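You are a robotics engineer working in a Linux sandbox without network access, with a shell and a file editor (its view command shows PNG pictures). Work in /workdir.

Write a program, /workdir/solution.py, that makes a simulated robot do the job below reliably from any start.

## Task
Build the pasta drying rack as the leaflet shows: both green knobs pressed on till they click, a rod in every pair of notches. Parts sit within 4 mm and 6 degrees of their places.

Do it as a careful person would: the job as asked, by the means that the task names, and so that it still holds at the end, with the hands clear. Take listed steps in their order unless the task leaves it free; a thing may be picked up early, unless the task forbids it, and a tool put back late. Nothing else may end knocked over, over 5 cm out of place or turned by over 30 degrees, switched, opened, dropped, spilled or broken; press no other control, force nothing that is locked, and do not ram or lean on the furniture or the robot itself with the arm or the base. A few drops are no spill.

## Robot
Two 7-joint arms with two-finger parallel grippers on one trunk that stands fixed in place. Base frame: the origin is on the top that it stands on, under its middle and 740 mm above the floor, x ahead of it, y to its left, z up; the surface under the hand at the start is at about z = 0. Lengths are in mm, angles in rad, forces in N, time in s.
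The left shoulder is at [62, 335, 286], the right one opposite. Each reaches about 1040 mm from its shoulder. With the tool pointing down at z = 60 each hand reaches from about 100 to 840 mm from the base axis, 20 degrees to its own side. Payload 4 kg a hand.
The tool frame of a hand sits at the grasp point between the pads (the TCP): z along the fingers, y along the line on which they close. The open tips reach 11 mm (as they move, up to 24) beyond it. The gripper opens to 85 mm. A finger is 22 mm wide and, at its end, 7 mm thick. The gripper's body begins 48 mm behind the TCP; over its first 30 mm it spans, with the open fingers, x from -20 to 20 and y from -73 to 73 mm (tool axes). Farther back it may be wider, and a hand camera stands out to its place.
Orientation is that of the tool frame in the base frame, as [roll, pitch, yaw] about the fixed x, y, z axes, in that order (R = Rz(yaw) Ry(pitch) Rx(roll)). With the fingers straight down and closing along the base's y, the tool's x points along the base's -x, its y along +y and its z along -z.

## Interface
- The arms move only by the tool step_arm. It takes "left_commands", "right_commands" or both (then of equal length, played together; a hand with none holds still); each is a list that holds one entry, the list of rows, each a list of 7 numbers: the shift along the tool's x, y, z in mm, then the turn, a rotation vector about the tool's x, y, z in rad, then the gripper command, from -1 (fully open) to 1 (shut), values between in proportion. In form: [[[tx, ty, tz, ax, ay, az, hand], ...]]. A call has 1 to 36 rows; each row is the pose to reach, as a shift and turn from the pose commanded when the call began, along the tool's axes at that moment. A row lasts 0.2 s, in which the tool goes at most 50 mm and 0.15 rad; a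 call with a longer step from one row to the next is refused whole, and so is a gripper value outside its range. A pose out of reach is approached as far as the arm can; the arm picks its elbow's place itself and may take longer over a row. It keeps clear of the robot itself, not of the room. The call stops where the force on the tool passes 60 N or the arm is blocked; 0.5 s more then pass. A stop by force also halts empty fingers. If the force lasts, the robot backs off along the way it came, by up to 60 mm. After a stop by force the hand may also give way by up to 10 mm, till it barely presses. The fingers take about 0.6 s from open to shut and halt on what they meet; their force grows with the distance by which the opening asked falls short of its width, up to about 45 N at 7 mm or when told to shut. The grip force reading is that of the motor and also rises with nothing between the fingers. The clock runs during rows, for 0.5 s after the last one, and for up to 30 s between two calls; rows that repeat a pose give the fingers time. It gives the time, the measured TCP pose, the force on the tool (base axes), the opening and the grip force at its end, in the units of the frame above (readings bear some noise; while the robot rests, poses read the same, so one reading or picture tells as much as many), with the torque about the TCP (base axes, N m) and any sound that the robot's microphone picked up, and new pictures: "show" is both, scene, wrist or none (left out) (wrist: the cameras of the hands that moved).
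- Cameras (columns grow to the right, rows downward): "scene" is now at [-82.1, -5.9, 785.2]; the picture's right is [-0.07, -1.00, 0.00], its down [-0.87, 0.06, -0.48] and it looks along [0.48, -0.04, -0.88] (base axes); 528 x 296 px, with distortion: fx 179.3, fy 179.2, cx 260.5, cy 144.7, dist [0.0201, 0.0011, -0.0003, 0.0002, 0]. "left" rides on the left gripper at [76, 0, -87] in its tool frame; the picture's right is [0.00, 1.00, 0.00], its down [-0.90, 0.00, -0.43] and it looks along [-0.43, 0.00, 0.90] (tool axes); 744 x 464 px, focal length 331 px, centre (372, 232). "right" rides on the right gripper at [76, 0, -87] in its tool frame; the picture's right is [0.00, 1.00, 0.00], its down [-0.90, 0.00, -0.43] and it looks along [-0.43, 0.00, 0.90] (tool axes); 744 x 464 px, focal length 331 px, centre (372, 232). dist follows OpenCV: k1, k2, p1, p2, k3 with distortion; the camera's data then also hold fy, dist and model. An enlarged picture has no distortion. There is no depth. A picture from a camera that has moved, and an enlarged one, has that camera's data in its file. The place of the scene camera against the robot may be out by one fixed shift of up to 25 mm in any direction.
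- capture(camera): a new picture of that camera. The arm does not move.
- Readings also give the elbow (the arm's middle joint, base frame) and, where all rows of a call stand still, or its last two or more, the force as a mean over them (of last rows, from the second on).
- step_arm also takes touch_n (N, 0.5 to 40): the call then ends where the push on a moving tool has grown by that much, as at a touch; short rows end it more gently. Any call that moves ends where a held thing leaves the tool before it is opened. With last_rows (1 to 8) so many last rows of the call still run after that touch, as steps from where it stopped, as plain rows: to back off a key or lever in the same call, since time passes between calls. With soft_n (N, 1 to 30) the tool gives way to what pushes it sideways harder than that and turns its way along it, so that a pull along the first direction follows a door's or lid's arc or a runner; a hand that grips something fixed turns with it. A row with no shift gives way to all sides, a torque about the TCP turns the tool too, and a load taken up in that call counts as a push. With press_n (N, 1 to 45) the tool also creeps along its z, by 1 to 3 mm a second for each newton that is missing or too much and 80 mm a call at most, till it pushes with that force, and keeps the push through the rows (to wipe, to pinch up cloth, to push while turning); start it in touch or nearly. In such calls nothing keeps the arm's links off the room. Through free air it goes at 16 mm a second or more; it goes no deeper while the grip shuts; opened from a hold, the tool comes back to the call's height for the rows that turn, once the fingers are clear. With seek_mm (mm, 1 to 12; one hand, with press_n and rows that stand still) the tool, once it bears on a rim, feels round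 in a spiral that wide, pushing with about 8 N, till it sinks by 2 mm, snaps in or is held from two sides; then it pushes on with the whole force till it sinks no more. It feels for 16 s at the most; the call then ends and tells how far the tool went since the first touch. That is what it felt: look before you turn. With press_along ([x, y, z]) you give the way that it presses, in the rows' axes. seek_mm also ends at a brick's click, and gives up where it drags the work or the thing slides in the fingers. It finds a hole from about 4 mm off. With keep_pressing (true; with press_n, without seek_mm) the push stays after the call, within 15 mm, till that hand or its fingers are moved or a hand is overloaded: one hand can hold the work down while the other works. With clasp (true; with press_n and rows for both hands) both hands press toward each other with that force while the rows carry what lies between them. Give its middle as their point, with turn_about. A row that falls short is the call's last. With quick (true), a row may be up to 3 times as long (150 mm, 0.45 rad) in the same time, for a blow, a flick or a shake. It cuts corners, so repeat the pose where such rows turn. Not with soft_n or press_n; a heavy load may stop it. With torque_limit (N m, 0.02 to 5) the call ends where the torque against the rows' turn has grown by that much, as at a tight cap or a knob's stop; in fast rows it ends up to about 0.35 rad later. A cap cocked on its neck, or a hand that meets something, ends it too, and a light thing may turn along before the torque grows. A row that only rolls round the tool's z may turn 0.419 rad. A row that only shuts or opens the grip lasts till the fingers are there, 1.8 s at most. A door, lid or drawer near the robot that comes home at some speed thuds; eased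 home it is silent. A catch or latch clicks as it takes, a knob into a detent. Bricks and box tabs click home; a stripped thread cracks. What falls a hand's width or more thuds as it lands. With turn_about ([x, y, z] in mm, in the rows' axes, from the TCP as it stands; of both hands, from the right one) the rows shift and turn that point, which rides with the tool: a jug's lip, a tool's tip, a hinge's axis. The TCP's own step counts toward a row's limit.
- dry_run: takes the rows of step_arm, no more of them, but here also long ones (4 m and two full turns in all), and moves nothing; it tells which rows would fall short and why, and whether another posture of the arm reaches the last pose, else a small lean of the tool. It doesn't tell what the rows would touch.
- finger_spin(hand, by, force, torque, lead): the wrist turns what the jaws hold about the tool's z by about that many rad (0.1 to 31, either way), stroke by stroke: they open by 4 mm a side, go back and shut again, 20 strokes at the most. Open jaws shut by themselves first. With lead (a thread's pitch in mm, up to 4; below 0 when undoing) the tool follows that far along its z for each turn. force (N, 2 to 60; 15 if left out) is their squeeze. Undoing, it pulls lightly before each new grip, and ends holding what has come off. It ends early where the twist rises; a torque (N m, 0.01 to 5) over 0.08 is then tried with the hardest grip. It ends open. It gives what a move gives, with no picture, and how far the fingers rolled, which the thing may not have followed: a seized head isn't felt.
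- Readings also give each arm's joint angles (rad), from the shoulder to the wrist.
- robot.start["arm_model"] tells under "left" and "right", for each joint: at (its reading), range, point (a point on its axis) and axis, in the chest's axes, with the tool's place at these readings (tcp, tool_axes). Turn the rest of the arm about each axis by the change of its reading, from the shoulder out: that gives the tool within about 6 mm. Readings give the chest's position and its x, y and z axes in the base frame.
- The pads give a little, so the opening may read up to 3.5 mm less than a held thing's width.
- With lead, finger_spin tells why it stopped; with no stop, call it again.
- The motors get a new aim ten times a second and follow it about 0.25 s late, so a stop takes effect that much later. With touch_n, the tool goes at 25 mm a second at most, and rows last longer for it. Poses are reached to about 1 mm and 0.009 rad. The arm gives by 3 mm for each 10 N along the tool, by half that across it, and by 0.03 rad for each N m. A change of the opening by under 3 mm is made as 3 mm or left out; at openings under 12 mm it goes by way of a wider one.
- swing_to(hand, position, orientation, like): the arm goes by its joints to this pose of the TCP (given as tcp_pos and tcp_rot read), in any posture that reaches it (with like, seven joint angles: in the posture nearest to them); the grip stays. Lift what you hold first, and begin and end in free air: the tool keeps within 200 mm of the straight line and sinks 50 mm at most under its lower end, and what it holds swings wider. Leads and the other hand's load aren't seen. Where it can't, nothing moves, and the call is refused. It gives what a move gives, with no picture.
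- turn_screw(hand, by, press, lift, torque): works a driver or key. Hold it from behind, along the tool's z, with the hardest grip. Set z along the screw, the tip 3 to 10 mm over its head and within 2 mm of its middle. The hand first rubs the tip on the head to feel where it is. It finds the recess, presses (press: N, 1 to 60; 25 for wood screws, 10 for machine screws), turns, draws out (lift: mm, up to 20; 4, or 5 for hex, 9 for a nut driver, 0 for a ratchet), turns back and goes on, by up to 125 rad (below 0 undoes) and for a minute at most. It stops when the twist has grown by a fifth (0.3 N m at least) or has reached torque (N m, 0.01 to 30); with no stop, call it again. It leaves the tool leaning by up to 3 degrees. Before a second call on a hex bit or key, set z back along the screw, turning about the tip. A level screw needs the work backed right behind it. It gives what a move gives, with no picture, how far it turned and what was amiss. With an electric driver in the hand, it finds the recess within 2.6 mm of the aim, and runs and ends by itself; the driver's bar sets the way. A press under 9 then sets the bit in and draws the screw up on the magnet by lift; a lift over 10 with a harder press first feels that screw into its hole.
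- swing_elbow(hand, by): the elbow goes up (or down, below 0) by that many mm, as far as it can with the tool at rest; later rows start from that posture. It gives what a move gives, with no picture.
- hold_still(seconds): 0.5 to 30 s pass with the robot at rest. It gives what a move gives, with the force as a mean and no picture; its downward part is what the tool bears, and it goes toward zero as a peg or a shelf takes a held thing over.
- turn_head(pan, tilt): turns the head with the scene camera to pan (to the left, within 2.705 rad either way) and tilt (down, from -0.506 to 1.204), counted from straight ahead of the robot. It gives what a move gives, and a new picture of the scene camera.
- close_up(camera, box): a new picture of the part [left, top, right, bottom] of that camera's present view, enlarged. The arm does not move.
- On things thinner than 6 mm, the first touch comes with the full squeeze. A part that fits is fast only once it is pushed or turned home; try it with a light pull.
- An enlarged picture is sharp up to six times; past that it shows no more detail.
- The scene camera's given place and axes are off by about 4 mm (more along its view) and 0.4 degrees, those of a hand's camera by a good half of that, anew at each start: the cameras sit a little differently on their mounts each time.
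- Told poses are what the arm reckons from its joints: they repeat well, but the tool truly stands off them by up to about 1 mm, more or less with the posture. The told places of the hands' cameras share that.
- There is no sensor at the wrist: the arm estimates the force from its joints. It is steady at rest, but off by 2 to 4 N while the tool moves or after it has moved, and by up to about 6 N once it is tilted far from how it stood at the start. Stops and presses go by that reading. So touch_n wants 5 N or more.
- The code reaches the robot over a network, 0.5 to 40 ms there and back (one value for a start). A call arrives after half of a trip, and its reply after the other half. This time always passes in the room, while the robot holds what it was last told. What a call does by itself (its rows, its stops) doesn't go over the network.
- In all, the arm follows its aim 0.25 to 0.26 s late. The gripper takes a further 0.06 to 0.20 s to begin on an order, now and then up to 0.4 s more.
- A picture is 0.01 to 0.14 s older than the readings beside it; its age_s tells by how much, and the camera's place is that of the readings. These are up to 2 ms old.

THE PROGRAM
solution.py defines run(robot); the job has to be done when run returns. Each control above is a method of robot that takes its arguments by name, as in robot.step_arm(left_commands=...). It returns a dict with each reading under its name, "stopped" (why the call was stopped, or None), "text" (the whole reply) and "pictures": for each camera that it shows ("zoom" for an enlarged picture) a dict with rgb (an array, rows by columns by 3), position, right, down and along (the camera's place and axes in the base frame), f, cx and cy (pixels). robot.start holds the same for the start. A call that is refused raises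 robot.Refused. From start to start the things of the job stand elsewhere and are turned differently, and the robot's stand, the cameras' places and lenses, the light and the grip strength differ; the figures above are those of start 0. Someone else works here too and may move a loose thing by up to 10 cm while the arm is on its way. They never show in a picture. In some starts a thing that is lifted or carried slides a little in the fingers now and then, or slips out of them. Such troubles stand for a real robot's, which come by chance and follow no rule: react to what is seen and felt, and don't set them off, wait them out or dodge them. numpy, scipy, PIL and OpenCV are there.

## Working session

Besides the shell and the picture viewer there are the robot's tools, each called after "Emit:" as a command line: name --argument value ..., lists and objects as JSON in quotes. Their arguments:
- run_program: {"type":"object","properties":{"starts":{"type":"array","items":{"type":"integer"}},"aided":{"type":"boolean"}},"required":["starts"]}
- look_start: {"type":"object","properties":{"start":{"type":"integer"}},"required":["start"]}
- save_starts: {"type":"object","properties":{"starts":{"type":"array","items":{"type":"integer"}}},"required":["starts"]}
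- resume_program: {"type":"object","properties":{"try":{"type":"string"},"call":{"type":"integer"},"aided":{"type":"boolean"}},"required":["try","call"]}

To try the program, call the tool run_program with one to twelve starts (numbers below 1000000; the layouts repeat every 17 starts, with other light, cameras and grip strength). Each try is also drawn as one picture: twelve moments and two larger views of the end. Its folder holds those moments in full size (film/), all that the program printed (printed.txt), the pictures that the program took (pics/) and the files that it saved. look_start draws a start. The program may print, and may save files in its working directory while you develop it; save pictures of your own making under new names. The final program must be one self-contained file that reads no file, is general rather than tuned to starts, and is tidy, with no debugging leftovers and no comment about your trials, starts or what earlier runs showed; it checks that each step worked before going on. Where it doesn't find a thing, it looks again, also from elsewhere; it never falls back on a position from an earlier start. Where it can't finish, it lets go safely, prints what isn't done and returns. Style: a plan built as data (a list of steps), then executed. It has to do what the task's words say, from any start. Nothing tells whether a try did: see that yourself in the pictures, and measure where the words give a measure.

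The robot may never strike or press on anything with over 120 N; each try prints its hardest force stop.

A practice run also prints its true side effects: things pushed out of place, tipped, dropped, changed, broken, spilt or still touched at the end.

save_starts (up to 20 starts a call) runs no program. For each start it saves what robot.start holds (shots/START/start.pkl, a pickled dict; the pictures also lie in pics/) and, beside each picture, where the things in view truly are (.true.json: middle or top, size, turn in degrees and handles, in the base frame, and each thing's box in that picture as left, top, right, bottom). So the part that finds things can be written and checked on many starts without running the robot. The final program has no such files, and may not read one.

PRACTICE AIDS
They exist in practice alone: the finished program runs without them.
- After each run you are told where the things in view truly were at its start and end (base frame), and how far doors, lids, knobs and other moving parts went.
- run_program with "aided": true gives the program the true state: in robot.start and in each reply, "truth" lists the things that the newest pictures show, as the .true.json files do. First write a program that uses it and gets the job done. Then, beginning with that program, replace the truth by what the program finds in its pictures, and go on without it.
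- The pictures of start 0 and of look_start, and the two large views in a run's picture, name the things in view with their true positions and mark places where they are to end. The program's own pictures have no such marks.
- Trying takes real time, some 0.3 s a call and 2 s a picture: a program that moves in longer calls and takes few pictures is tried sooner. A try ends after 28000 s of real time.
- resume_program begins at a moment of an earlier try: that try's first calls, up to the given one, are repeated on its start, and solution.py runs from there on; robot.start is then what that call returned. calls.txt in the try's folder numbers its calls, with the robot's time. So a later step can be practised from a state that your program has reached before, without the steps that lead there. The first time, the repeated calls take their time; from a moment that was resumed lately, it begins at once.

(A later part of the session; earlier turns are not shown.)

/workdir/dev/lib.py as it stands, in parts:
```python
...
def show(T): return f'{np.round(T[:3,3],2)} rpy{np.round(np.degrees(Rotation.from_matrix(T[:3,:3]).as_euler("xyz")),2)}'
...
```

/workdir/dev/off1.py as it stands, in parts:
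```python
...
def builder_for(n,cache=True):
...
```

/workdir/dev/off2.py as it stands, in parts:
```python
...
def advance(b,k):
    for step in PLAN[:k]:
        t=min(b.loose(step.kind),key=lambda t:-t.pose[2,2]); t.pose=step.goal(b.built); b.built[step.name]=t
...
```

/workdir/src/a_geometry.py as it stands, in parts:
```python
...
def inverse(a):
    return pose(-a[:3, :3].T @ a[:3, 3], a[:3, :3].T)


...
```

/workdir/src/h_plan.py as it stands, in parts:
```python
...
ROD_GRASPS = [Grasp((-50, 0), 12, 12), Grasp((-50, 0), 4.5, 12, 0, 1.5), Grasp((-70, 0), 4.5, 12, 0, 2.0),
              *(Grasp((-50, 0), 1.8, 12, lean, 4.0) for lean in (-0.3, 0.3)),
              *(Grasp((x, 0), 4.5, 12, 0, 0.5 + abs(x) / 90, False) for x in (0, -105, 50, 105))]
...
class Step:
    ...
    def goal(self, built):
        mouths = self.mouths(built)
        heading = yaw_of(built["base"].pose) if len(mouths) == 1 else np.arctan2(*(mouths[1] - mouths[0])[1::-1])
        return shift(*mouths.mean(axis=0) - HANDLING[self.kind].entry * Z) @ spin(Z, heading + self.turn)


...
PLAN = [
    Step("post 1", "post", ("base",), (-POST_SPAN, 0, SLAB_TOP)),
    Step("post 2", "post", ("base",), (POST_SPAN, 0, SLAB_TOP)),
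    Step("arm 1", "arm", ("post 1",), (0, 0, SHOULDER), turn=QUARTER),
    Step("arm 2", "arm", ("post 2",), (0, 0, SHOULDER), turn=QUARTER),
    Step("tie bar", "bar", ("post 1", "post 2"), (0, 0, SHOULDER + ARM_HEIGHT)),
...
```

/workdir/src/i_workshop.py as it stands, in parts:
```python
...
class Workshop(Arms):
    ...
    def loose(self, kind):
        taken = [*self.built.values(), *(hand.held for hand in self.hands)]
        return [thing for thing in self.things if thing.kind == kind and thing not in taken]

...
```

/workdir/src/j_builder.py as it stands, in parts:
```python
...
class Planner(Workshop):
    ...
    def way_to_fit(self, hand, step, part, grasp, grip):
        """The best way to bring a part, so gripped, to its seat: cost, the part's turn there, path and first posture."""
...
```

```bash
cd /workdir && cat src/i_workshop.py src/e_search.py dev/debug.py dev/off1.py dev/off2.py dev/lib.py dev/lg.sh dev/build.py
```

```text
# ----------------------------------------------------------------------------
# Keeping track of where everything is
# ----------------------------------------------------------------------------

# Where the left hand looks from (x, y, z, heading); the right hand mirrors it.
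VANTAGES = [(300, 560, 380, 1.57), (410, 350, 370, 1.57), (400, 330, 380, 0), (250, 130, 380, 1.0), (400, 90, 370, -1.57)]
MORE_VANTAGES = [(450, 600, 400, 0.6), (330, 450, 420, -0.7), (470, 180, 400, 0.3), (150, 60, 420, 0.5), (330, 0, 430, -2.2)]
RACK_TOP = SLAB_TOP + SHOULDER + ARM_HEIGHT
HIGH_FLOORS = {"post": [24], "arm": [24, RACK_TOP], "bar": [24, RACK_TOP], "knob": [24, RACK_TOP + 6], "rod": [34, RACK_TOP - 5]}


class Workshop(Arms):
    """The arms, with what they know of the rack and of the loose parts."""

    def __init__(self, robot):
        super().__init__(robot)
        self.built = {}
        self.views = []

    def loose(self, kind):
        taken = [*self.built.values(), *(hand.held for hand in self.hands)]
        return [thing for thing in self.things if thing.kind == kind and thing not in taken]

    def missing(self):
        """How many parts of each kind are unaccounted for."""
        counts = {kind: sum(step.kind == kind for step in PLAN) - sum(t.kind == kind for t in self.things) for kind in HANDLING}
        return {kind: count for kind, count in counts.items() if count > 0}

    def around(self, *ignored):
        """The things that may hide another in a picture."""
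        held = [hand.held for hand in self.hands]
        return [thing for thing in self.obstacles(*ignored, *held) if thing.kind not in ("unseen", "wall")]

    def look(self, hand, *targets, margin=14.0):
        """A picture, and an enlarged one of each set of points that it shows."""
        view = hand.look()
        zooms = [hand.zoom(view, points, margin) for points in targets]
        return [view] + [zoom for zoom in zooms if zoom is not None]

    def tour(self, vantages):
        """Pictures from the vantage points of both hands."""
        views = []
        for hand in sorted(self.hands, key=lambda hand: (hand.held is not None, hand.side)):
            self.park(self.other(hand))
            rise = max((self.load(hand)[:, 2:].sum(axis=1)).max() - 60, 0)
            for x, y, z, heading in vantages if hand.side > 0 else vantages[::-1]:
                hand.opening = 0 if hand.held else 24
                try:
                    self.travel(hand, tool_down((x, y * hand.side, z + rise), heading * hand.side))
                except Trouble:
                    continue
                views.append(hand.look())
                views[-1].load = [Thing(hand.held.kind, hand.pose @ hand.grip)] if hand.held else []
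        return views

    def survey(self):
        """Finds everything anew; where something isn't seen, looks from other places too."""
        self.views = []
        for vantages in (VANTAGES, MORE_VANTAGES):
            self.views += self.tour(vantages)
            if self.find_rack():
                self.find_parts()
                if not self.missing():
                    return
        if not self.built:
            raise Trouble("the base isn't seen")

    def find_rack(self):
        """Finds the base, and on it the parts that are in their places."""
        if not self.built:
            base = find_base([hand.camera for hand in self.hands], self.views)
            self.built = {"base": base} if base else {}
            return base is not None
        base, *parts = self.built.values()
        places = [base.pose] + [result.pose for _, result in sightings(self.views, {"base": 1}, (), TABLE_AREA, LOW_FLOORS)]
        trials = []
        for place in places:
            place = place if abs(wrap(yaw_of(place) - yaw_of(base.pose))) < QUARTER else place @ spin(Z, np.pi)
            level = shift(*place[:2, 3]) @ spin(Z, yaw_of(place))
            moved = [Thing(part.kind, level @ inverse(base.pose) @ part.pose) for part in parts]
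            trials.append(fit(base.shape, level, self.views, [5, 5, 0.3, 0.001, 0.001, 0.03], 7, moved))
        best = strongest(trials)
        DEBUG('fit', 'base again', best)
        if best.support < 0.5:
            return False
        change = best.pose @ inverse(base.pose)
        for thing in self.built.values():
            thing.pose = change @ thing.pose
        for step in PLAN:
            expected = self.built.pop(step.name, None)
            if all(mate in self.built for mate in step.mates):
                part, others = Thing(step.kind, step.goal(self.built)), list(self.built.values())
                views = best_views(self.views, part.shape, part.pose, others)
                self.inspect(step, part, views, others, 0.42 if expected else 0.7)
        return True

    def inspect(self, step, part, views, others, enough):
        """Looks for the part in the step's place and counts it as built if it sits well. Returns whether it is seen."""
        goal = step.goal(self.built)
        result = fit_sliding(Thing(part.kind, goal), views, [3, 3, 1.5, 0.01, 0.02, 0.04], 5, others, span=30 * (part.kind == "rod"))
        DEBUG('fit', 'inspect ' + step.name, result, Thing(part.kind, goal), views, others)
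        if result.length < 20 or result.support < enough or result.fill < 0.2:
            return False
        part.pose, error = result.pose, inverse(goal) @ result.pose
        aside = abs(error[0, 3]) if part.kind == "rod" else 0
        if aside < 3 and error[2, 3] < 5 and error[2, 2] > np.cos(0.09):
            self.built[step.name] = part
        return True

    def find_parts(self):
        """Finds the leaflet and the loose parts."""
        fixtures = [thing for thing in self.things if thing.kind in ("wall", "holder", "leaflet")]
        leaflet = find_leaflet(self.views)
        if leaflet:
            fixtures = [thing for thing in fixtures if thing.kind != "leaflet"] + [leaflet]
        self.things = fixtures + list(self.built.values()) + [hand.held for hand in self.hands if hand.held]
        for floors in (LOW_FLOORS, HIGH_FLOORS):
            if self.missing():
                self.things += search(self.views, self.missing(), self.around(), floors=floors)
        if not any(thing.kind == "holder" for thing in self.things):
            self.things += [Thing("holder", post.pose.copy()) for post in self.loose("post") if post.axis[2] > 0.9]
        DEBUG('things', self)

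    def tune_cameras(self):
        """Calibrates the hand cameras finely, on the base seen from close by and from several sides."""
        base, views = self.built["base"], list(self.views)
        for hand in self.hands:
            self.park(self.other(hand))
            headings = np.arange(-np.pi, np.pi, 0.26)
            poses = np.array([tool_down((*base.pose[:2, 3], 190), heading) @ shift(x=-15) for heading in headings])
            cost, joints = self.rate(hand, poses[:, None], hand.opening, (), 0)
            cost[self.room(hand, joints) < TRAVEL_MARGIN] = np.inf
            usable = [k for k in np.argsort(joints[:, 6]) if cost[k] < cost.min() + 1.5]
            for k in dict.fromkeys(usable[::max(len(usable) // 3, 1)][:3] + usable[-1:]):
                try:
                    self.travel(hand, poses[k], joints[k])
                except Trouble:
                    continue
                views.append(hand.look())
        result = fit(base.shape, base.pose, views[len(self.views):], [3, 3, 0.3, 0.001, 0.001, 0.02], 5, self.around(base))
        if result.support < 0.5:
            raise Trouble("the base isn't where it was")
        calibrate([hand.camera for hand in self.hands], views, base, self.around(base))
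        DEBUG('cameras', self, views)
# ----------------------------------------------------------------------------
# Finding things anywhere on the table
# ----------------------------------------------------------------------------

CELL = 2.5
TABLE_AREA = np.array([(-80.0, -780.0), (660.0, 780.0)])
QUARTER = np.pi / 2
LOW_FLOORS = {"base": [0], "post": [5], "arm": [5], "bar": [5], "knob": [4], "rod": [20, 4]}


@dataclass(eq=False)
class Rest:
    """One way for a thing to lie, how likely it is, and the turns about the vertical that its footprint leaves open."""
    kind: str
    turn: np.ndarray
    odds: float = 1.0
    headings: tuple = (0.0,)

    def placed(self, x, y, floor, heading):
        """The thing's pose with its middle over the point and its lowest point on the floor."""
        shape = SHAPES[self.kind]
        middle = apply(self.turn, np.mean(shape.parts[0].bounds, axis=0))
        bottom = apply(self.turn, np.concatenate(shape.hulls))[:, 2].min()
        return shift(x, y, floor) @ spin(Z, heading) @ shift(-middle[0], -middle[1], -bottom) @ self.turn

    @property
    def size(self):
        return np.ptp(apply(self.turn, np.concatenate(SHAPES[self.kind].parts[0].hulls)), axis=0)


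BOTH_WAYS = (0.0, np.pi)
RESTS = [Rest("base", np.eye(4)),
         Rest("post", np.eye(4), 1.0, (0.0, 0.52, 1.05)),
         Rest("post", spin(Y, QUARTER), 0.75, BOTH_WAYS),
         Rest("arm", np.eye(4)),
         Rest("arm", spin(X, QUARTER), 0.75, BOTH_WAYS),
         Rest("arm", spin(X, np.pi), 0.75),
         Rest("arm", spin(Y, QUARTER), 0.5, tuple(np.arange(12) * np.pi / 6)),
         Rest("bar", np.eye(4)),
         Rest("bar", spin(X, QUARTER), 0.6),
         Rest("knob", np.eye(4)),
         Rest("knob", spin(Y, KNOB_TILT), 0.9, tuple(np.arange(10) * np.pi / 5)),
         Rest("knob", spin(X, np.pi), 0.8),
         Rest("rod", np.eye(4))]


class Overview:
    """Pictures laid together as if seen from straight above."""

    def __init__(self, views, area, known=()):
        self.views, self.origin = views, area[0]
        self.size = tuple(((area[1] - area[0]) / CELL).astype(int))
        self.open = [view.unhidden(known) for view in views]
        self.votes = {}

    def slice(self, colour, height):
        """From -1 to 1 for each cell: whether the pictures show this colour where it would be at this height."""
        if colour not in self.votes:
            self.votes[colour] = [np.dstack([(2 * view.like(colour) - 1) * mask, mask]).astype(np.float32)
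                                  for view, mask in zip(self.views, self.open)]
        total = 0
        for view, votes in zip(self.views, self.votes[colour]):
            plane = inverse(view.camera)[:3] @ np.array([[CELL, 0, self.origin[0]], [0, CELL, self.origin[1]], [0, 0, height], [0, 0, 1]])
            lens = np.array([[view.focal, 0, view.centre[0]], [0, view.focal, view.centre[1]], [0, 0, 1]])
            total = total + cv2.warpPerspective(votes, lens @ plane, self.size, flags=cv2.INTER_LINEAR | cv2.WARP_INVERSE_MAP)
        return total[..., 0] / (total[..., 1] + 0.3)

    def patches(self, colour, heights, length, width, count):
        """The likeliest places (x, y, heading) of patches of this colour and size that stand out from their surroundings."""
        votes = np.mean([self.slice(colour, height) for height in heights], axis=0)
        reach = int(np.hypot(length, width) / 2 / CELL) + 7
        dy, dx = np.mgrid[-reach:reach + 1, -reach:reach + 1] * CELL
        headings = np.arange(0, np.pi, 0.05 if length > 2 * width else 4)
        scores = []
        for heading in headings:
            along, across = dx * np.cos(heading) + dy * np.sin(heading), dy * np.cos(heading) - dx * np.sin(heading)
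            outside = np.maximum(np.abs(along) - length / 2, np.abs(across) - width / 2)
            inner, ring = ramp(-outside, 0, CELL), (outside > 4) & (outside < 12)
            kernel = inner / inner.sum() - 0.5 * ring / ring.sum()
            scores.append(cv2.filter2D(votes, -1, kernel.astype(np.float32), borderType=cv2.BORDER_CONSTANT))
        best, heading = np.max(scores, axis=0), headings[np.argmax(scores, axis=0)]
        found = []
        while len(found) < count and best.max() > 0.25:
            row, column = np.unravel_index(best.argmax(), best.shape)
            found.append((*(self.origin + CELL * np.array([column, row])), heading[row, column]))
            blank = ((float(column), float(row)), (1.3 * length / CELL, (width + 22) / CELL), float(np.degrees(heading[row, column])))
            cv2.fillConvexPoly(best, cv2.boxPoints(blank).astype(np.int32), 0)
        return found


def best_views(views, shape, place, others=(), count=4):
    """The views that show most of the shape."""
    worth = [sum(len(t.points) for t in trace(view, shape, place, others)) for view in views]
    return [views[k] for k in np.argsort(worth)[::-1][:count] if worth[k] > 10]


def same_thing(a, b):
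    """Whether two things of one material take up much the same room."""
    if a.shape.parts[0].colour != b.shape.parts[0].colour:
        return False
    near = cdist(*(apply(thing.pose, part_spheres(thing.shape)[:, :3]) * [1, 1, 0.5] for thing in (a, b))) < 17
    return max(near.any(axis=0).mean(), near.any(axis=1).mean()) > 0.5


def strongest(fits):
    return max(fits, key=lambda result: result.evidence)


def fit_sliding(thing, views, sigma, reach, others=(), frame=None, span=0):
    """Fits a thing and, if it is long, tries it up to span along its length too: little but its ends shows such a move."""
    result = fit(thing.shape, thing.pose, views, sigma, reach, others, frame)
    if not thing.is_long or not span:
        return result
    axis = Thing(thing.kind, result.pose).axis
    slid = strongest(judge(thing.shape, shift(*axis * distance) @ result.pose, views, others)
                     for distance in np.arange(-span, span + 1, 6) if distance)
    return strongest([result, fit(thing.shape, slid.pose, views, sigma, 5, others, frame)])


def fit_resting(thing, views, others, span=0):
    """Fits a thing that stands or lies on something, keeping it level but for the slope of a long one."""
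    frame = shift(*thing.middle) @ spin(Z, thing.heading)
    sigma = [6, 6, 2.5, 0.002, 0.03, 0.08] if thing.is_lying else [6, 6, 2.5, 0.002, 0.002, 0.3]
    return fit_sliding(thing, views, sigma, 9, others, frame, span if thing.is_lying else 0)


def sightings(views, wanted, known, area, floors):
    """Fits of each wanted kind, in each way it can lie, wherever the views show a patch of its colour and size."""
    overview = Overview(views, area, known)
    for rest in (rest for rest in RESTS if wanted.get(rest.kind)):
        shape, (length, width, height) = SHAPES[rest.kind], rest.size
        for floor in floors[rest.kind]:
            heights = floor + height * np.array([0.25, 0.5, 0.75] if height > 50 else [0.6])
            for x, y, heading in overview.patches(shape.parts[0].colour, heights, length, width, wanted[rest.kind] + 3):
                starts = [rest.placed(x, y, floor, heading + turn) for turn in rest.headings]
                chosen = best_views(views, shape, starts[0], known)
                for start in starts if chosen else ():
                    yield rest, fit_resting(Thing(rest.kind, start), chosen, known)


def search(views, wanted, known=(), area=TABLE_AREA, floors=LOW_FLOORS):
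    """Up to so many things of each kind that the views show, other than the known ones."""
    merit = {}
    for rest, result in sorted(sightings(views, wanted, known, area, floors), key=lambda s: -s[0].odds * s[1].evidence):
        thing = Thing(rest.kind, result.pose)
        if result.support > 0.55 and result.fill > 0.3 and not any(same_thing(thing, other) for other in [*known, *merit]):
            merit[thing] = result.support + 0.5 * rest.odds
            DEBUG('sight', thing, result)
    ranked = sorted(merit, key=merit.get, reverse=True)
    return [thing for kind, count in wanted.items() for thing in [t for t in ranked if t.kind == kind][:count]]


def find_leaflet(views):
    """The leaflet, which leans back from a long white strip on the table; None if it isn't seen."""
    shape, fits = SHAPES["leaflet"], [Fit(None)]
    for x, y, heading in Overview(views, TABLE_AREA).patches("marble", [3], 420, 14, 4):
        away = heading + (np.pi if x * np.sin(heading) - y * np.cos(heading) > 0 else 0)
        foot = shift(x, y) @ spin(Z, away) @ shift(y=-6)
        fits.append(fit(shape, foot @ spin(X, np.pi / 3), views, [15, 8, 1, 0.02, 0.002, 0.04], 14, frame=foot))
    best = strongest(fits)
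    DEBUG('fit', 'leaflet', best)
    return Thing("leaflet", best.pose) if best.support > 0.4 else None


def find_base(cameras, views, known=()):
    """The base, with the cameras calibrated on it; None if it isn't seen."""
    before = [camera.correction for camera in cameras]
    for _, result in sorted(sightings(views, {"base": 1}, known, TABLE_AREA, LOW_FLOORS), key=lambda item: -item[1].evidence)[:2]:
        base = Thing("base", result.pose)
        calibrate(cameras, views, base, known)
        verdict = judge(base.shape, base.pose, views, known)
        DEBUG('fit', 'base', verdict)
        if verdict.support > 0.6:
            return base
        for camera, correction in zip(cameras, before):
            camera.correction = correction
    return None
import pickle,time,traceback
np.set_printoptions(precision=2,suppress=True,linewidth=220)
_S={'t':0,'n':0,'log':open('log.txt','w'),'trouble':[],'b':None}
def _log(*a): print(f"[{_S['t']:6.1f}]",*a,file=_S['log'],flush=True)
def _show(T): return f'{np.round(T[:3,3],1)} rpy{np.round(np.degrees(Rotation.from_matrix(T[:3,:3]).as_euler("xyz")),1)}'
def _fit(f): return 'NONE' if f.pose is None else f'{_show(f.pose)} sup {f.support:.2f} fill {f.fill:.2f} ev {f.evidence:.0f} len {f.length:.0f}'
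def _overlay(view,thing,others):
    im=np.clip(view.image[:,:,::-1],0,255).astype('u1').copy()
    for tr in trace(view,thing.shape,thing.pose,others):
        for p,o in zip(tr.pixels,tr.outline): cv2.circle(im,(int(p[0]*16),int(p[1]*16)),16,(0,255,0) if o else (255,255,0),-1,shift=4)
    return im
def _slim(v):
    d=dict(v.__dict__); d['image']=None; d['gripper']=None; d['source']=(v.source.table,v.source.correction); d['load']=[(t.kind,t.pose) for t in v.load]; return d
def DEBUG(tag,*a):
    if tag=='reply':
        h,r=a; _S['t']=r['time']
        extra=[l[:260] for l in r['text'].split('\n') if l and not l.startswith(('left_','right_','time','chest','head','left joints','right joints','stops so far'))]
        if extra: _log('   reply',h.name,_show(h.pose),'w',h.width,'F',h.force,extra)
    elif tag=='view': a[0].width=a[1]
    elif tag=='fit':
        name,f=a[:2]; s=''
        if len(a)>2:
            th,views,others=a[2:5]; _S['n']+=1; n=_S['n']
            s=f'#{n} moved {_show(inverse(th.pose)@f.pose)} spread {f.spread[:3] if f.spread is not None else None}'
            if len(a)>5: s+=' grip '+_show(inverse(a[5])@f.pose)
            ims=[_overlay(v,Thing(th.kind,f.pose),others) for v in views[:6]]
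            if len(ims)>1:
                ims=[cv2.resize(i,(744,464)) for i in ims]; ims+=[ims[0]*0]*(len(ims)%2); ims=[np.vstack([np.hstack(ims[i:i+2]) for i in range(0,len(ims),2)])]
            cv2.imwrite(f'o{n:03d}.jpg',ims[0],[1,85])
            pickle.dump((name,th.kind,th.pose,f.pose,[_slim(v) for v in views],[(o.kind,o.pose) for o in others]),open(f'o{n:03d}.pkl','wb'))
        _log('  fit',name,_fit(f),s)
    elif tag=='sight': _log('  sight',a[0].kind,_fit(a[1]))
    elif tag=='things': _log('things',[(t.kind,t.middle.round().astype(int).tolist()) for t in a[0].things],'missing',a[0].missing(),'built',list(a[0].built))
    elif tag=='cameras':
        b=a[0].built['base']; _log('cameras',[np.r_[h.camera.correction[:3,3],turn_of(h.camera.correction)*1000].round(1).tolist() for h in a[0].hands],_show(b.pose),[round(judge(b.shape,b.pose,[v],a[0].around(b)).support,2) for v in a[1][len(a[0].views):]])
    elif tag=='route':
        if len(a[1])>2: _log('   route',a[0].name,a[0].arm.forward(a[1])[0][:,:3,3].round().tolist())
    elif tag=='choice':
        c=a[0]; _log(f'  choice {c.hand.name} cost {c.cost:.1f} thing {c.thing.middle.round()} grasp {c.grasp.point} lean {c.grasp.lean} tool {_show(c.path[-2])} setdown {c.rest is not None} q {c.joints}')
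    elif tag=='insert':
        step,h,seat,short=a; _log(f'  insert {step.name} short {short:.1f} rel {_show(inverse(seat)@h.pose@h.grip)} F {h.force}')
    elif tag=='setdown': _log('  setdown',_show(a[1]))
    elif tag=='step':
        _log('STEP',a[0].name,f'cpu {time.process_time():.0f}'); b=a[1]
        pickle.dump(dict(t=_S['t'],things=[(t.kind,t.pose) for t in b.things],built={k:b.things.index(v) for k,v in b.built.items()},cams=[(h.camera.table,h.camera.correction) for h in b.hands],readings={k:v for k,v in b.hands[0].readings.items() if k!='pictures'}),open(f'state_{int(_S["t"]):04d}.pkl','wb'))
    elif tag=='trouble':
        _log('TROUBLE',repr(a[0]),[f'{f.name}:{f.lineno}' for f in traceback.extract_tb(a[0].__traceback__)][1:]); _S['trouble'].append(a[0])
        if len(_S['trouble'])>=_CUT[0] or _S['t']>_CUT[1]: raise _Cut
    else: _log(tag,*a)
class _Cut(Exception): pass
_CUT=[4,1300]
_run=run
def run(robot):
    try: _run(robot)
    except _Cut: print('cut off')
    except Exception: _log(traceback.format_exc()); raise
    _log('END cpu',time.process_time())
# offline: survey -> things, cached
exec(open('/workdir/dev/lib.py').read())
def DEBUG(*a): pass
class Mock:
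    Refused=RuntimeError
def builder_for(n,cache=True):
    d=glob.glob(f'/workdir/runs/01[567]_start{n}')[0]
    out,start=pickle.load(open(d+'/survey.pkl','rb'))
    r=Mock(); r.start=pickle.load(open(f'/workdir/shots/{n}/start.pkl','rb'))
    b=Builder(r)
    H={h.name:h for h in b.hands}
    for name,p,w,tb,q,oq in out: b.views.append(View(p,w,H[name].camera))
    f=f'/workdir/dev/cache_{n}.pkl'
    if cache and os.path.exists(f):
        things,cams=pickle.load(open(f,'rb'))
        b.things=[Thing(k,p) for k,p in things]; b.built={'base':[t for t in b.things if t.kind=='base'][0]}
        for h,c in zip(b.hands,cams): h.camera.correction=c
    else:
        assert b.find_rack(); b.find_parts()
        pickle.dump(([(t.kind,t.pose) for t in b.things],[h.camera.correction for h in b.hands]),open(f,'wb'))
    return b
if __name__=='__main__':
  for n in map(int,sys.argv[1:]):
    t0=time.time(); b=builder_for(n); print('layout',n,'missing',b.missing(),'base',show(b.built['base'].pose),f'{time.time()-t0:.0f}s')
    for step in PLAN[:8]+PLAN[-1:]:
      for rep in range(4):
        t0=time.time()
        try: c=b.choose(step,b.loose(step.kind))
        except Trouble as e: print('  ',step.name,'TROUBLE',e,[t.middle.round() for t in b.loose(step.kind)]); b.loose(step.kind)[0].pose=step.goal(b.built); b.built[step.name]=b.loose(step.kind)[0]; break
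        print(f'   {step.name:8s} {c.hand.name:5s} cost {c.cost:4.1f} at {c.thing.middle.round()} grasp {c.grasp.point} d{c.grasp.depth} lean {c.grasp.lean} {time.time()-t0:.1f}s', 'SETDOWN' if c.rest is not None else '')
        if c.rest is None:
            c.thing.pose=step.goal(b.built); b.built[step.name]=c.thing; break
        cost,place,j=b.way_to_set_down(c.hand,c.thing,c.grasp,inverse(c.grasp.tool),c.rest,b.free_spots(c.thing.middle))
        print('        ->',show(place)); c.thing.pose=shift(z=-Thing(c.thing.kind,place).bottom)@place
exec(open('/workdir/dev/off1.py').read().split("if __name__")[0])
def why(b,hand,paths,opening,ignored):
    for p in paths:
        sp=carried(p,hand_spheres(opening)); r={t.kind+str(t.middle.round()):clearance(sp,[t]).round(1).tolist() for t in b.obstacles(*ignored) if clearance(sp,[t]).min()<14}
        print('    room',r,'stands',clearance(sp,[],b.stands).min().round(),'low',lowest(sp).min().round(1),'slack',[hand.arm.solve(p,np.zeros(len(p)))[1].round(2).tolist()],b.postures(hand,p[None])[1])
def advance(b,k):
    for step in PLAN[:k]:
        t=min(b.loose(step.kind),key=lambda t:-t.pose[2,2]); t.pose=step.goal(b.built); b.built[step.name]=t
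if __name__=='__main__':
  b=builder_for(10); advance(b,6); th=b.loose('knob')[0]; print(show(th.pose),th.bottom)
  for g in KNOB_GRASPS[-2:]:
    for h in b.hands:
        print(h.name,g.lean); why(b,h,np.array([way_in(th.pose@g.tool,'knob',a) for a in (-50,50)]),g.opening,[th])
  b=builder_for(1); advance(b,12); th=b.loose('rod')[0]; step=PLAN[-1]; g=ROD_GRASPS[0]; H=HANDLING['rod']; print(show(step.goal(b.built)))
  for h in b.hands:
    print(h.name,b.way_to_take(h,th,g).cost)
    why(b,h,np.array([[displaced(step.goal(b.built)@tw@g.tool,o) for o in H.looks+[(0,0,10),(0,0,0)]] for tw in H.symmetries]),g.opening,[th])
import glob, pickle, time, sys, json, os
for _f in sorted(glob.glob('/workdir/src/[a-y]_*.py')): exec(compile(open(_f).read(),_f,'exec'))
np.set_printoptions(precision=3,suppress=True,linewidth=200)
sys.path.insert(0,'/workdir/dev')
from mont import mont
def overlay(view,things,others=(),gain=1.0):
    im=np.clip(view.image[:,:,::-1]*gain,0,255).astype('u1').copy()
    for t in things:
      for tr in trace(view,t.shape,t.pose,[o for o in others if o is not t]):
        for p,o in zip(tr.pixels,tr.outline): cv2.circle(im,(int(p[0]*16),int(p[1]*16)),14,(0,255,0) if o else (255,255,0),-1,shift=4)
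    return im
def show(T): return f'{np.round(T[:3,3],2)} rpy{np.round(np.degrees(Rotation.from_matrix(T[:3,:3]).as_euler("xyz")),2)}'
def showfit(f): return f'{show(f.pose)} sup {f.support:.2f} ev {f.evidence:.0f} fill {f.fill:.2f} len {f.length:.0f} spread {f.spread}'
def loadpic(path):
    p=json.load(open(path[:-4]+'.json')); p['rgb']=cv2.imread(path)[:,:,::-1].copy(); return p
def survey_views(n):
    d=glob.glob(f'/workdir/runs/01[567]_start{n}')[0]
    out,start=pickle.load(open(d+'/survey.pkl','rb')); vs=[]; cams={}
    for name,p,w,tb,q,oq in out:
        v=View(p,w,cams.setdefault(name,Camera(tb))); v.name=name; vs.append(v)
    return vs,[cams['left'],cams['right']]
KIND={'marble rack base':'base','rack post':'post','notched arm':'arm','tie bar':'bar','drying rod':'rod','green knob':'knob','drying rack leaflet':'leaflet'}
def truth(n):
    return [(KIND[t['name']],np.array(t['centre']),t.get('yaw'),t.get('tilt')) for t in json.load(open(f'/workdir/shots/{n}/pics/000_scene.true.json'))['things'] if t['name'] in KIND]
def DEBUG(*a): pass
_PICS={}
def record(run,n):
    """name, kind, prior pose, fitted pose, views, others of a debug record."""
    d=f'/workdir/runs/{run}'
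    if run not in _PICS: _PICS[run]=[(f[:-5]+'.png',json.load(open(f))) for f in sorted(glob.glob(d+'/pics/*.json')) if 'true' not in f]
    name,kind,p0,p1,slim,others=pickle.load(open(f'{d}/o{n:03d}.pkl','rb')); views=[]
    for s in slim:
        if 'file' in s: f=s['file']
        else: f=[f for f,j in _PICS[run] if np.allclose(j['position'],s['told'][:3,3],atol=0.01) and abs(j['f']-s['focal'])<0.01 and abs(j['cx']-0.5-s['centre'][0])<0.01 and abs(j['cy']-0.5-s['centre'][1])<0.01 and np.allclose(j['right'],s['told'][:3,0],atol=2e-4)][0]
        v=View(loadpic(f),s.get('width',24.5),Camera(*s['source'])); v.table=s['table']; v.load=[Thing(k,p) for k,p in s['load']]; v.file=f; views.append(v)
    return name,kind,p0,p1,views,[Thing(k,p) for k,p in others]
#!/bin/bash
# lg.sh run from to : log lines between robot times
awk -v a=${2:-0} -v b=${3:-99999} '{t=substr($0,2,6)+0; if(t>=a&&t<=b) print}' /workdir/runs/$1/log.txt | grep -v " sight \| again \|fit leaflet\|] things" | sed -e 's/ \+/ /g' -e 's/\[ /[/g' -e 's/ \]/]/g' -e 's/stopped in row . (\(left\|right\) hand): the force on the tool changed by as much as was asked.*/touch/' -e 's/spread \[[^]]*\]//' | cut -c1-${4:-230}
import glob,sys,re
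parts=[open(f).read().strip('\n') for f in sorted(glob.glob('/workdir/src/[a-z]_*.py'))]
s='\n\n\n'.join(parts)+'\n'
if 'final' in sys.argv: s=''.join(l for l in s.splitlines(True) if not l.lstrip().startswith('DEBUG('))
else: s+='\n\n'+open('/workdir/dev/debug.py').read()+''.join(open(a).read() for a in sys.argv[1:])
compile(s,'solution.py','exec'); open('/workdir/solution.py','w').write(s); print(len(s.splitlines()),'lines')
```

```bash
cd /workdir && cat src/d_vision.py
```

```text
# ----------------------------------------------------------------------------
# Pictures, colours and the fitting of shapes to pictures
# ----------------------------------------------------------------------------

CAMERA_MOUNT = pose((76, 0, -87), np.array([[0, -0.902, -0.4317], [1, 0, 0], [0, -0.4317, 0.902]]))
SPACING = 4.0


def ramp(values, low, high):
    return np.clip((values - low) / (high - low), 0, 1)


def tints(rgb):
    """Redness, yellowness and brightness, on a log scale."""
    log = np.log(np.asarray(rgb, np.float32) + 4)
    return np.stack([log[..., 0] - log[..., 1], log[..., 1] - log[..., 2], log.mean(axis=-1)], axis=-1)


def table_tint(rgb):
    """The tint of the bare table top, which is the commonest bright, yellowish colour in view."""
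    values = tints(cv2.GaussianBlur(rgb[:300], (0, 0), 1.5)[::3, ::3]).reshape(-1, 3)
    values = values[values[:, 2] > np.percentile(values[:, 2], 40)]
    centre = np.array([0.16, 0.27, np.median(values[:, 2])])
    for radius in (0.16, 0.12, 0.09, 0.07):
        near = np.linalg.norm(values[:, :2] - centre[:2], axis=1) < radius
        if near.sum() > 50:
            centre = np.median(values[near], axis=0)
    return centre


def likeness(colour, tint):
    """How much tints, taken relative to the table's, look like a material (0 to 1)."""
    red, yellow, light = np.moveaxis(tint, -1, 0)
    if colour == "walnut":
        return ramp(red - 0.6 * np.maximum(yellow, 0), 0.0, 0.09) * ramp(-light, 0.15, 0.4) * ramp(-yellow, -0.35, -0.2)
    if colour == "green":
        return ramp(-red, 0.24, 0.4) * ramp(yellow, -0.2, -0.05)
    if colour == "brass":
        return ramp(yellow - np.maximum(red, 0), 0.22, 0.42) * ramp(red, -0.25, -0.12)
    if colour == "marble":
        return ramp(-yellow, 0.05, 0.12) * ramp(light, -0.3, -0.05)
    if colour == "beech":
        return ramp(yellow + red, 0.05, 0.17) * ramp(yellow - 0.7 * red, -0.02, 0.05) * ramp(-yellow, -0.6, -0.45)
    return ramp(-np.hypot(red, yellow), -0.14, -0.08) * ramp(light, -0.6, -0.4)


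@dataclass(eq=False)
class Camera:
    """A hand camera: the table's tint in its pictures, and how it sits off its told pose."""
    table: np.ndarray
    correction: np.ndarray = field(default_factory=lambda: np.eye(4))


class View:
    """A picture of a hand camera, with the camera's and the tool's pose in the base frame."""

    def __init__(self, picture, width, source):
        axes = np.array([picture["right"], picture["down"], picture["along"]], float).T
        self.told = pose(picture["position"], Rotation.from_matrix(axes).as_matrix())
        self.tool = self.told @ inverse(CAMERA_MOUNT)
        self.source = source
        self.focal = float(picture["f"])
        self.coarseness = np.sqrt(self.focal / 331)
        self.centre = np.array([picture["cx"], picture["cy"]], float) - 0.5
        self.image = cv2.GaussianBlur(np.asarray(picture["rgb"], np.float32), (0, 0), 0.7)
        self.size = np.array(self.image.shape[1::-1])
        self.gripper = gripper_shape(width)
        DEBUG('view', self, width)
        self.load = []
        self.table = np.r_[source.table[:2], table_brightness(picture["rgb"], source.table)]

    @property
    def camera(self):
        return self.told @ self.source.correction

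    def project(self, points):
        return project(self, apply(inverse(self.camera), points))

    def depth(self, points):
        return apply(inverse(self.camera), points)[..., 2]

    def inside(self, pixels, margin=3):
        return ((pixels >= margin) & (pixels <= self.size - 1 - margin)).all(axis=-1)

    def sample(self, pixels):
        grid = np.asarray(pixels, np.float32)
        return cv2.remap(self.image, grid[..., 0], grid[..., 1], cv2.INTER_LINEAR, borderMode=cv2.BORDER_REPLICATE)

    def like(self, colour, rgb=None):
        return likeness(colour, tints(self.image if rgb is None else rgb) - self.table)

    def sees(self, points, others=()):
        """Whether the points are in the picture and hidden neither by the fingers nor by other things."""
        seen = self.inside(self.project(points)) & (self.depth(points) > 20)
        for shape, place, grow in [(self.gripper, self.tool, 1.2)] + [(o.shape, o.pose, 0.3) for o in [*self.load, *others]]:
            if seen.any():
                back = inverse(place)
                seen[seen] = ~shape.blocks(apply(back, points[seen]), apply(back, self.camera[:3, 3]), grow)
        return seen

    def unhidden(self, things=()):
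        """A mask of the picture that leaves out the fingers and the things."""
        mask = np.ones(self.image.shape[:2], np.uint8)
        for shape, place in [(self.gripper, self.tool)] + [(thing.shape, thing.pose) for thing in [*self.load, *things]]:
            for corners in (apply(place, hull) for hull in shape.hulls):
                if self.depth(corners).min() > 5:
                    cv2.fillConvexPoly(mask, cv2.convexHull(np.int32(self.project(corners))), 0)
        return cv2.erode(mask, np.ones((5, 5), np.uint8))


def project(view, local):
    return view.centre + view.focal * local[..., :2] / np.maximum(local[..., 2:], 1.0)


@dataclass
class Trace:
    """Points on the visible edges of one material in one view, and the picture's edges near each."""
    view: View
    colour: str
    points: np.ndarray
    pixels: np.ndarray
    normals: np.ndarray
    outline: np.ndarray
    scale: np.ndarray
    offsets: np.ndarray = None
    strengths: np.ndarray = None


def trace(view, shape, place, others=()):
    """Where the shape's edges should appear, a Trace for each material. On an outline the normals point outward."""
    to_camera = inverse(view.camera) @ place
    back = inverse(to_camera)
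    tracks = []
    for part in shape.parts:
        edges = [part.edges]
        for vertices in part.rounds:
            hull = cv2.convexHull(np.float32(project(view, apply(to_camera, vertices))), returnPoints=False)[:, 0]
            edges.append(np.stack([vertices[hull], vertices[np.roll(hull, -1)]], axis=1))
        edges = np.concatenate(edges)
        counts = np.maximum(np.linalg.norm(edges[:, 1] - edges[:, 0], axis=1) / 0.4, 1).astype(int)
        which = np.repeat(np.arange(len(edges)), counts)
        step = ((edges[:, 1] - edges[:, 0]) / counts[:, None])[which]
        points = edges[which, 0] + step * (np.arange(len(which)) - (np.cumsum(counts) - counts)[which] + 0.5)[:, None]
        local = apply(to_camera, points)
        pixels = project(view, local)
        along = project(view, apply(to_camera, points + step)) - pixels
        run = np.cumsum(np.minimum(np.linalg.norm(along, axis=1), 50)) // (SPACING * view.coarseness)
        keep = np.flatnonzero((np.diff(run, prepend=0) > 0) & view.inside(pixels) & (local[:, 2] > 20))
        keep = keep[~shape.blocks(points[keep], back[:3, 3], -0.15)]
        keep = keep[view.sees(apply(place, points[keep]), others)]
        if len(keep) < 3:
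            continue
        pixels, scale = pixels[keep], view.focal / local[keep, 2]
        normals = unit(along[keep] @ [[0, 1], [-1, 0]])
        covered = []
        for side in (-1, 1):
            probe = pixels + side * normals * np.maximum(1.0, 0.4 * scale)[:, None]
            rays = np.c_[(probe - view.centre) / view.focal, np.ones(len(probe))] * 3000
            covered.append(part.blocks(apply(back, rays), back[:3, 3]))
        normals[covered[1] & ~covered[0]] *= -1
        outline = covered[0] != covered[1]
        shown = outline | (which[keep] < len(part.edges))
        if shown.any():
            tracks.append(Trace(view, part.colour, *(a[shown] for a in (points[keep], pixels, normals, outline, scale))))
    return tracks


def match(track, reach):
    """Notes the strongest edges of the picture within reach (mm) across each traced point."""
    view = track.view
    span = np.clip(reach * track.scale, 2.5, 50.0)[:, None]
    offsets = np.arange(-np.ceil(span.max()) - 2, np.ceil(span.max()) + 2.1, 0.5)
    grid = track.pixels[:, None] + offsets[None, :, None] * track.normals[:, None]
    sideways = (track.normals @ [[0, 1], [-1, 0]])[:, None] * view.coarseness
    profile = sum(view.sample(grid + k * sideways) for k in (-1.2, 0, 1.2)) / 3
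    slope = np.linalg.norm(profile[:, 5:-3] - profile[:, 3:-5], axis=2)
    contrast = slope / (np.linalg.norm(profile[:, 4:-4], axis=2) + 40)
    like = view.like(track.colour, profile)
    border = np.maximum(like[:, :-8] - like[:, 8:], -0.3)
    offsets = offsets[4:-4]
    before, after = np.roll(slope, 1, axis=1), np.roll(slope, -1, axis=1)
    peak = (slope >= before) & (slope > after) & (np.abs(offsets) < span) & view.inside(grid[:, 4:-4], 1)
    strength = peak * ramp(contrast, 0.012, 0.06) * (1 + np.minimum(contrast, 0.3)) * np.where(
        track.outline[:, None], 0.3 + 0.7 * border, 0.35)
    fine = np.clip(0.5 * (before - after) / np.minimum(before - 2 * slope + after, -1e-6), -1, 1)
    best = np.argsort(-strength, axis=1)[:, :5]
    track.offsets = np.take_along_axis(offsets + 0.5 * fine, best, axis=1)
    track.strengths = np.take_along_axis(strength, best, axis=1)
    return track


def settle(tracks, frames_of, values, sigma, reach, starts=1):
    """The values (prior: zero, within sigma) that best lay the tracks on the pictures' edges, and their spread.

    frames_of(values) gives each track's camera-from-shape pose. The search is begun at so many
    starts, spread over the reach, so that it isn't caught by a neighbouring parallel edge.
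    """
    def across(guess):
        return np.concatenate([((project(t.view, apply(frame, t.points)) - t.pixels) * t.normals).sum(axis=1)
                               for t, frame in zip(tracks, frames_of(guess))])

    jac = np.stack([(across(values + step) - across(values - step)) / 0.002 for step in np.diag(sigma * 0.001)], axis=1)
    offsets, strengths, scale = (np.concatenate([getattr(t, name) for t in tracks]).astype(np.float32)
                                 for name in ("offsets", "strengths", "scale"))
    offsets -= across(values)[:, None]
    noise = np.concatenate([np.full(len(t.points), 0.45 * t.view.coarseness) for t in tracks])
    share = np.concatenate([np.full(len(t.points), (1 + len(t.points) / 30) ** -0.5) for t in tracks])
    outer = (jac[:, :, None] * jac[:, None]).reshape(len(jac), -1)
    eye, here = np.eye(len(values)), values / sigma
    modes = np.linalg.eigh(jac.T @ jac)[1]
    extent = np.minimum(1.0, 0.6 * reach / np.percentile(np.abs(jac @ modes) / scale[:, None] + 1e-9, 98, axis=0))
    changes = (np.random.default_rng(0).normal(size=(starts, len(values))) * extent) @ modes.T
    changes[0] = 0
    for factor in (0.45, 0.3, 0.2, 0.13, 0.08, 0.05, 0.05):
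        width = np.maximum(factor * reach * scale, 1.3 * noise).astype(np.float32)
        miss = offsets - (changes @ jac.T).astype(np.float32)[..., None]
        pull = strengths / (1 + (miss / width[:, None]) ** 2) ** 2
        nearest = pull.argmax(axis=2)
        pull = pull.max(axis=2) * share
        weight = pull / noise**2
        normal = (weight @ outer).reshape(-1, *eye.shape) + eye
        wanted = offsets[np.arange(len(offsets)), nearest]
        changes = np.linalg.solve(normal, ((weight * wanted) @ jac - here)[..., None])[..., 0]
    best = np.argmax(pull.sum(axis=1) - 0.5 * ((here + changes) ** 2).sum(axis=1))
    return values + changes[best] * sigma, sigma * np.sqrt(np.diag(np.linalg.inv(normal[best])))


def search_rounds(reach):
    """The reach (mm) and the number of starts of each round of a fit."""
    rounds = []
    while reach > 1.6:
        rounds.append((reach, 60))
        reach /= 2.2
    return rounds + [(1.5, 12), (0.8, 1)]


@dataclass
class Fit:
    """A fitted pose. support: the share of the outline found; evidence: edge found less edge missing (mm)."""
    pose: np.ndarray
    spread: np.ndarray = None
    support: float = 0.0
    evidence: float = 0.0
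    fill: float = 0.0
    length: float = 0.0

    @property
    def good(self):
        return self.length > 20 and self.support > (0.65 if self.fill > 0.35 else 0.8)


def fit(shape, start, views, sigma, reach, others=(), frame=None):
    """Fits the shape's pose to the views. sigma: how far it may shift and turn in the frame (default: at its middle)."""
    if frame is None:
        frame = start @ shift(*np.mean(shape.bounds, axis=0))
    sigma, inner = np.asarray(sigma, float), inverse(frame) @ start
    values, spread = np.zeros(6), sigma

    def placed(guess):
        return frame @ pose(guess[:3], guess[3:]) @ inner

    for width, starts in search_rounds(reach):
        tracks = [match(t, width) for view in views for t in trace(view, shape, placed(values), others)]
        if not tracks:
            return Fit(start, sigma)
        backs = [inverse(t.view.camera) for t in tracks]
        values, spread = settle(tracks, lambda guess: np.array(backs) @ placed(guess), values, sigma, width, starts)
    return judge(shape, placed(values), views, others, spread)


def judge(shape, place, views, others=(), spread=None):
    """How well the views bear out that the shape is at this place."""
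    columns = []
    for track in [match(t, 0.8) for view in views for t in trace(view, shape, place, others)]:
        near = np.abs(track.offsets) < np.maximum(1.1, 0.6 * track.scale)[:, None]
        inward = track.pixels - track.normals * np.maximum(2.0, 1.2 * track.scale)[:, None]
        columns.append(np.c_[(near & (track.strengths > 0.08)).any(axis=1), track.outline,
                             SPACING * track.view.coarseness / track.scale,
                             track.view.like(track.colour, track.view.sample(inward[None]))[0]])
    if not columns or not np.concatenate(columns)[:, 1].any():
        return Fit(place, spread)
    hits, outline, lengths, fills = np.concatenate(columns).T
    outline = outline > 0
    return Fit(place, spread, float(hits[outline].mean()), float((lengths * (1.8 * hits - 0.8)).sum()),
               float(fills[outline].mean()), float(lengths[outline].sum()))


def table_brightness(rgb, table):
    """The table's brightness in this picture, whose exposure is its own."""
    values = tints(cv2.GaussianBlur(rgb, (0, 0), 1.5)[::4, ::4]).reshape(-1, 3)
    bare = (np.linalg.norm(values[:, :2] - table[:2], axis=1) < 0.07) & (values[:, 2] > table[2] - 0.6)
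    return float(np.median(values[bare, 2])) if bare.mean() > 0.03 else table[2]


def exposure_step(view, zoomed, box):
    """How much brighter an enlarged picture is than the part of the view that it shows."""
    left, top, right, bottom = np.round(box).astype(int)
    return float(tints(zoomed.image[::4, ::4])[..., 2].mean() - tints(view.image[top:bottom, left:right])[..., 2].mean())


def calibrate(cameras, views, base, others):
    """Corrects the cameras' poses, and the base's, so that all views agree on the base."""
    sigma = np.r_[5, 5, 0.3, 0.001, 0.001, 0.03, np.tile([2, 2, 2.5, 0.004, 0.004, 0.004], len(cameras))]
    level = shift(*base.pose[:2, 3]) @ spin(Z, yaw_of(base.pose))
    values = np.r_[np.zeros(6), np.ravel([[*c.correction[:3, 3], *turn_of(c.correction)] for c in cameras])]

    def poses(guess):
        change, *corrections = (pose(six[:3], six[3:]) for six in guess.reshape(-1, 6))
        return level @ change, dict(zip(cameras, corrections))

    def frames_of(guess):
        place, corrections = poses(guess)
        return [inverse(t.view.told @ corrections[t.view.source]) @ place for t in tracks]

    places = [fit(base.shape, level, [view], [5, 5, 3, 0.003, 0.003, 0.02], 9, others).pose for view in views]
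    for reach, width in ((1.2, 12), (1.2, 4), (1.5, 1.5), (0.8, 0.8)):
        tracks = [match(t, reach) for view, place in zip(views, places) for t in trace(view, base.shape, place, others)]
        values = settle(tracks, frames_of, values, sigma, width)[0]
        base.pose, corrections = poses(values)
        places = places if width > 4 else [base.pose] * len(views)
        for camera in cameras:
            camera.correction = corrections[camera]
```

```bash
cd /workdir && cat > dev/off3.py <<'EOF'
exec(open('/workdir/dev/off2.py').read().split("if __name__")[0])
for n in map(int,sys.argv[1:]):
    b=builder_for(n); print('layout',n,show(b.built['base'].pose))
    advance(b,7)
    for step in PLAN[7:]:
        th=b.loose('rod')[0]; out=[]
        for h in b.hands:
            out.append([round(b.way_to_fit(h,step,th,g,inverse(g.tool))[0],1) for g in ROD_GRASPS if g.final])
        print('  ',step.name,step.goal(b.built)[:3,3].round(),out)
        th.pose=step.goal(b.built); b.built[step.name]=th
EOF
OMP_NUM_THREADS=1 python3 dev/off3.py 0 1 2 3 4 5 6 7 8 9 10 11 12 13 14 15 16
```

```text
Traceback (most recent call last):
  File "/workdir/dev/off3.py", line 1, in <module>
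    exec(open('/workdir/dev/off2.py').read().split("if __name__")[0])
    ~~~~^^^^^^^^^^^^^^^^^^^^^^^^^^^^^^^^^^^^^^^^^^^^^^^^^^^^^^^^^^^^^
  File "<string>", line 1
    exec(open('/workdir/dev/off1.py').read().split("
                                                   ^
SyntaxError: unterminated string literal (detected at line 1)
```

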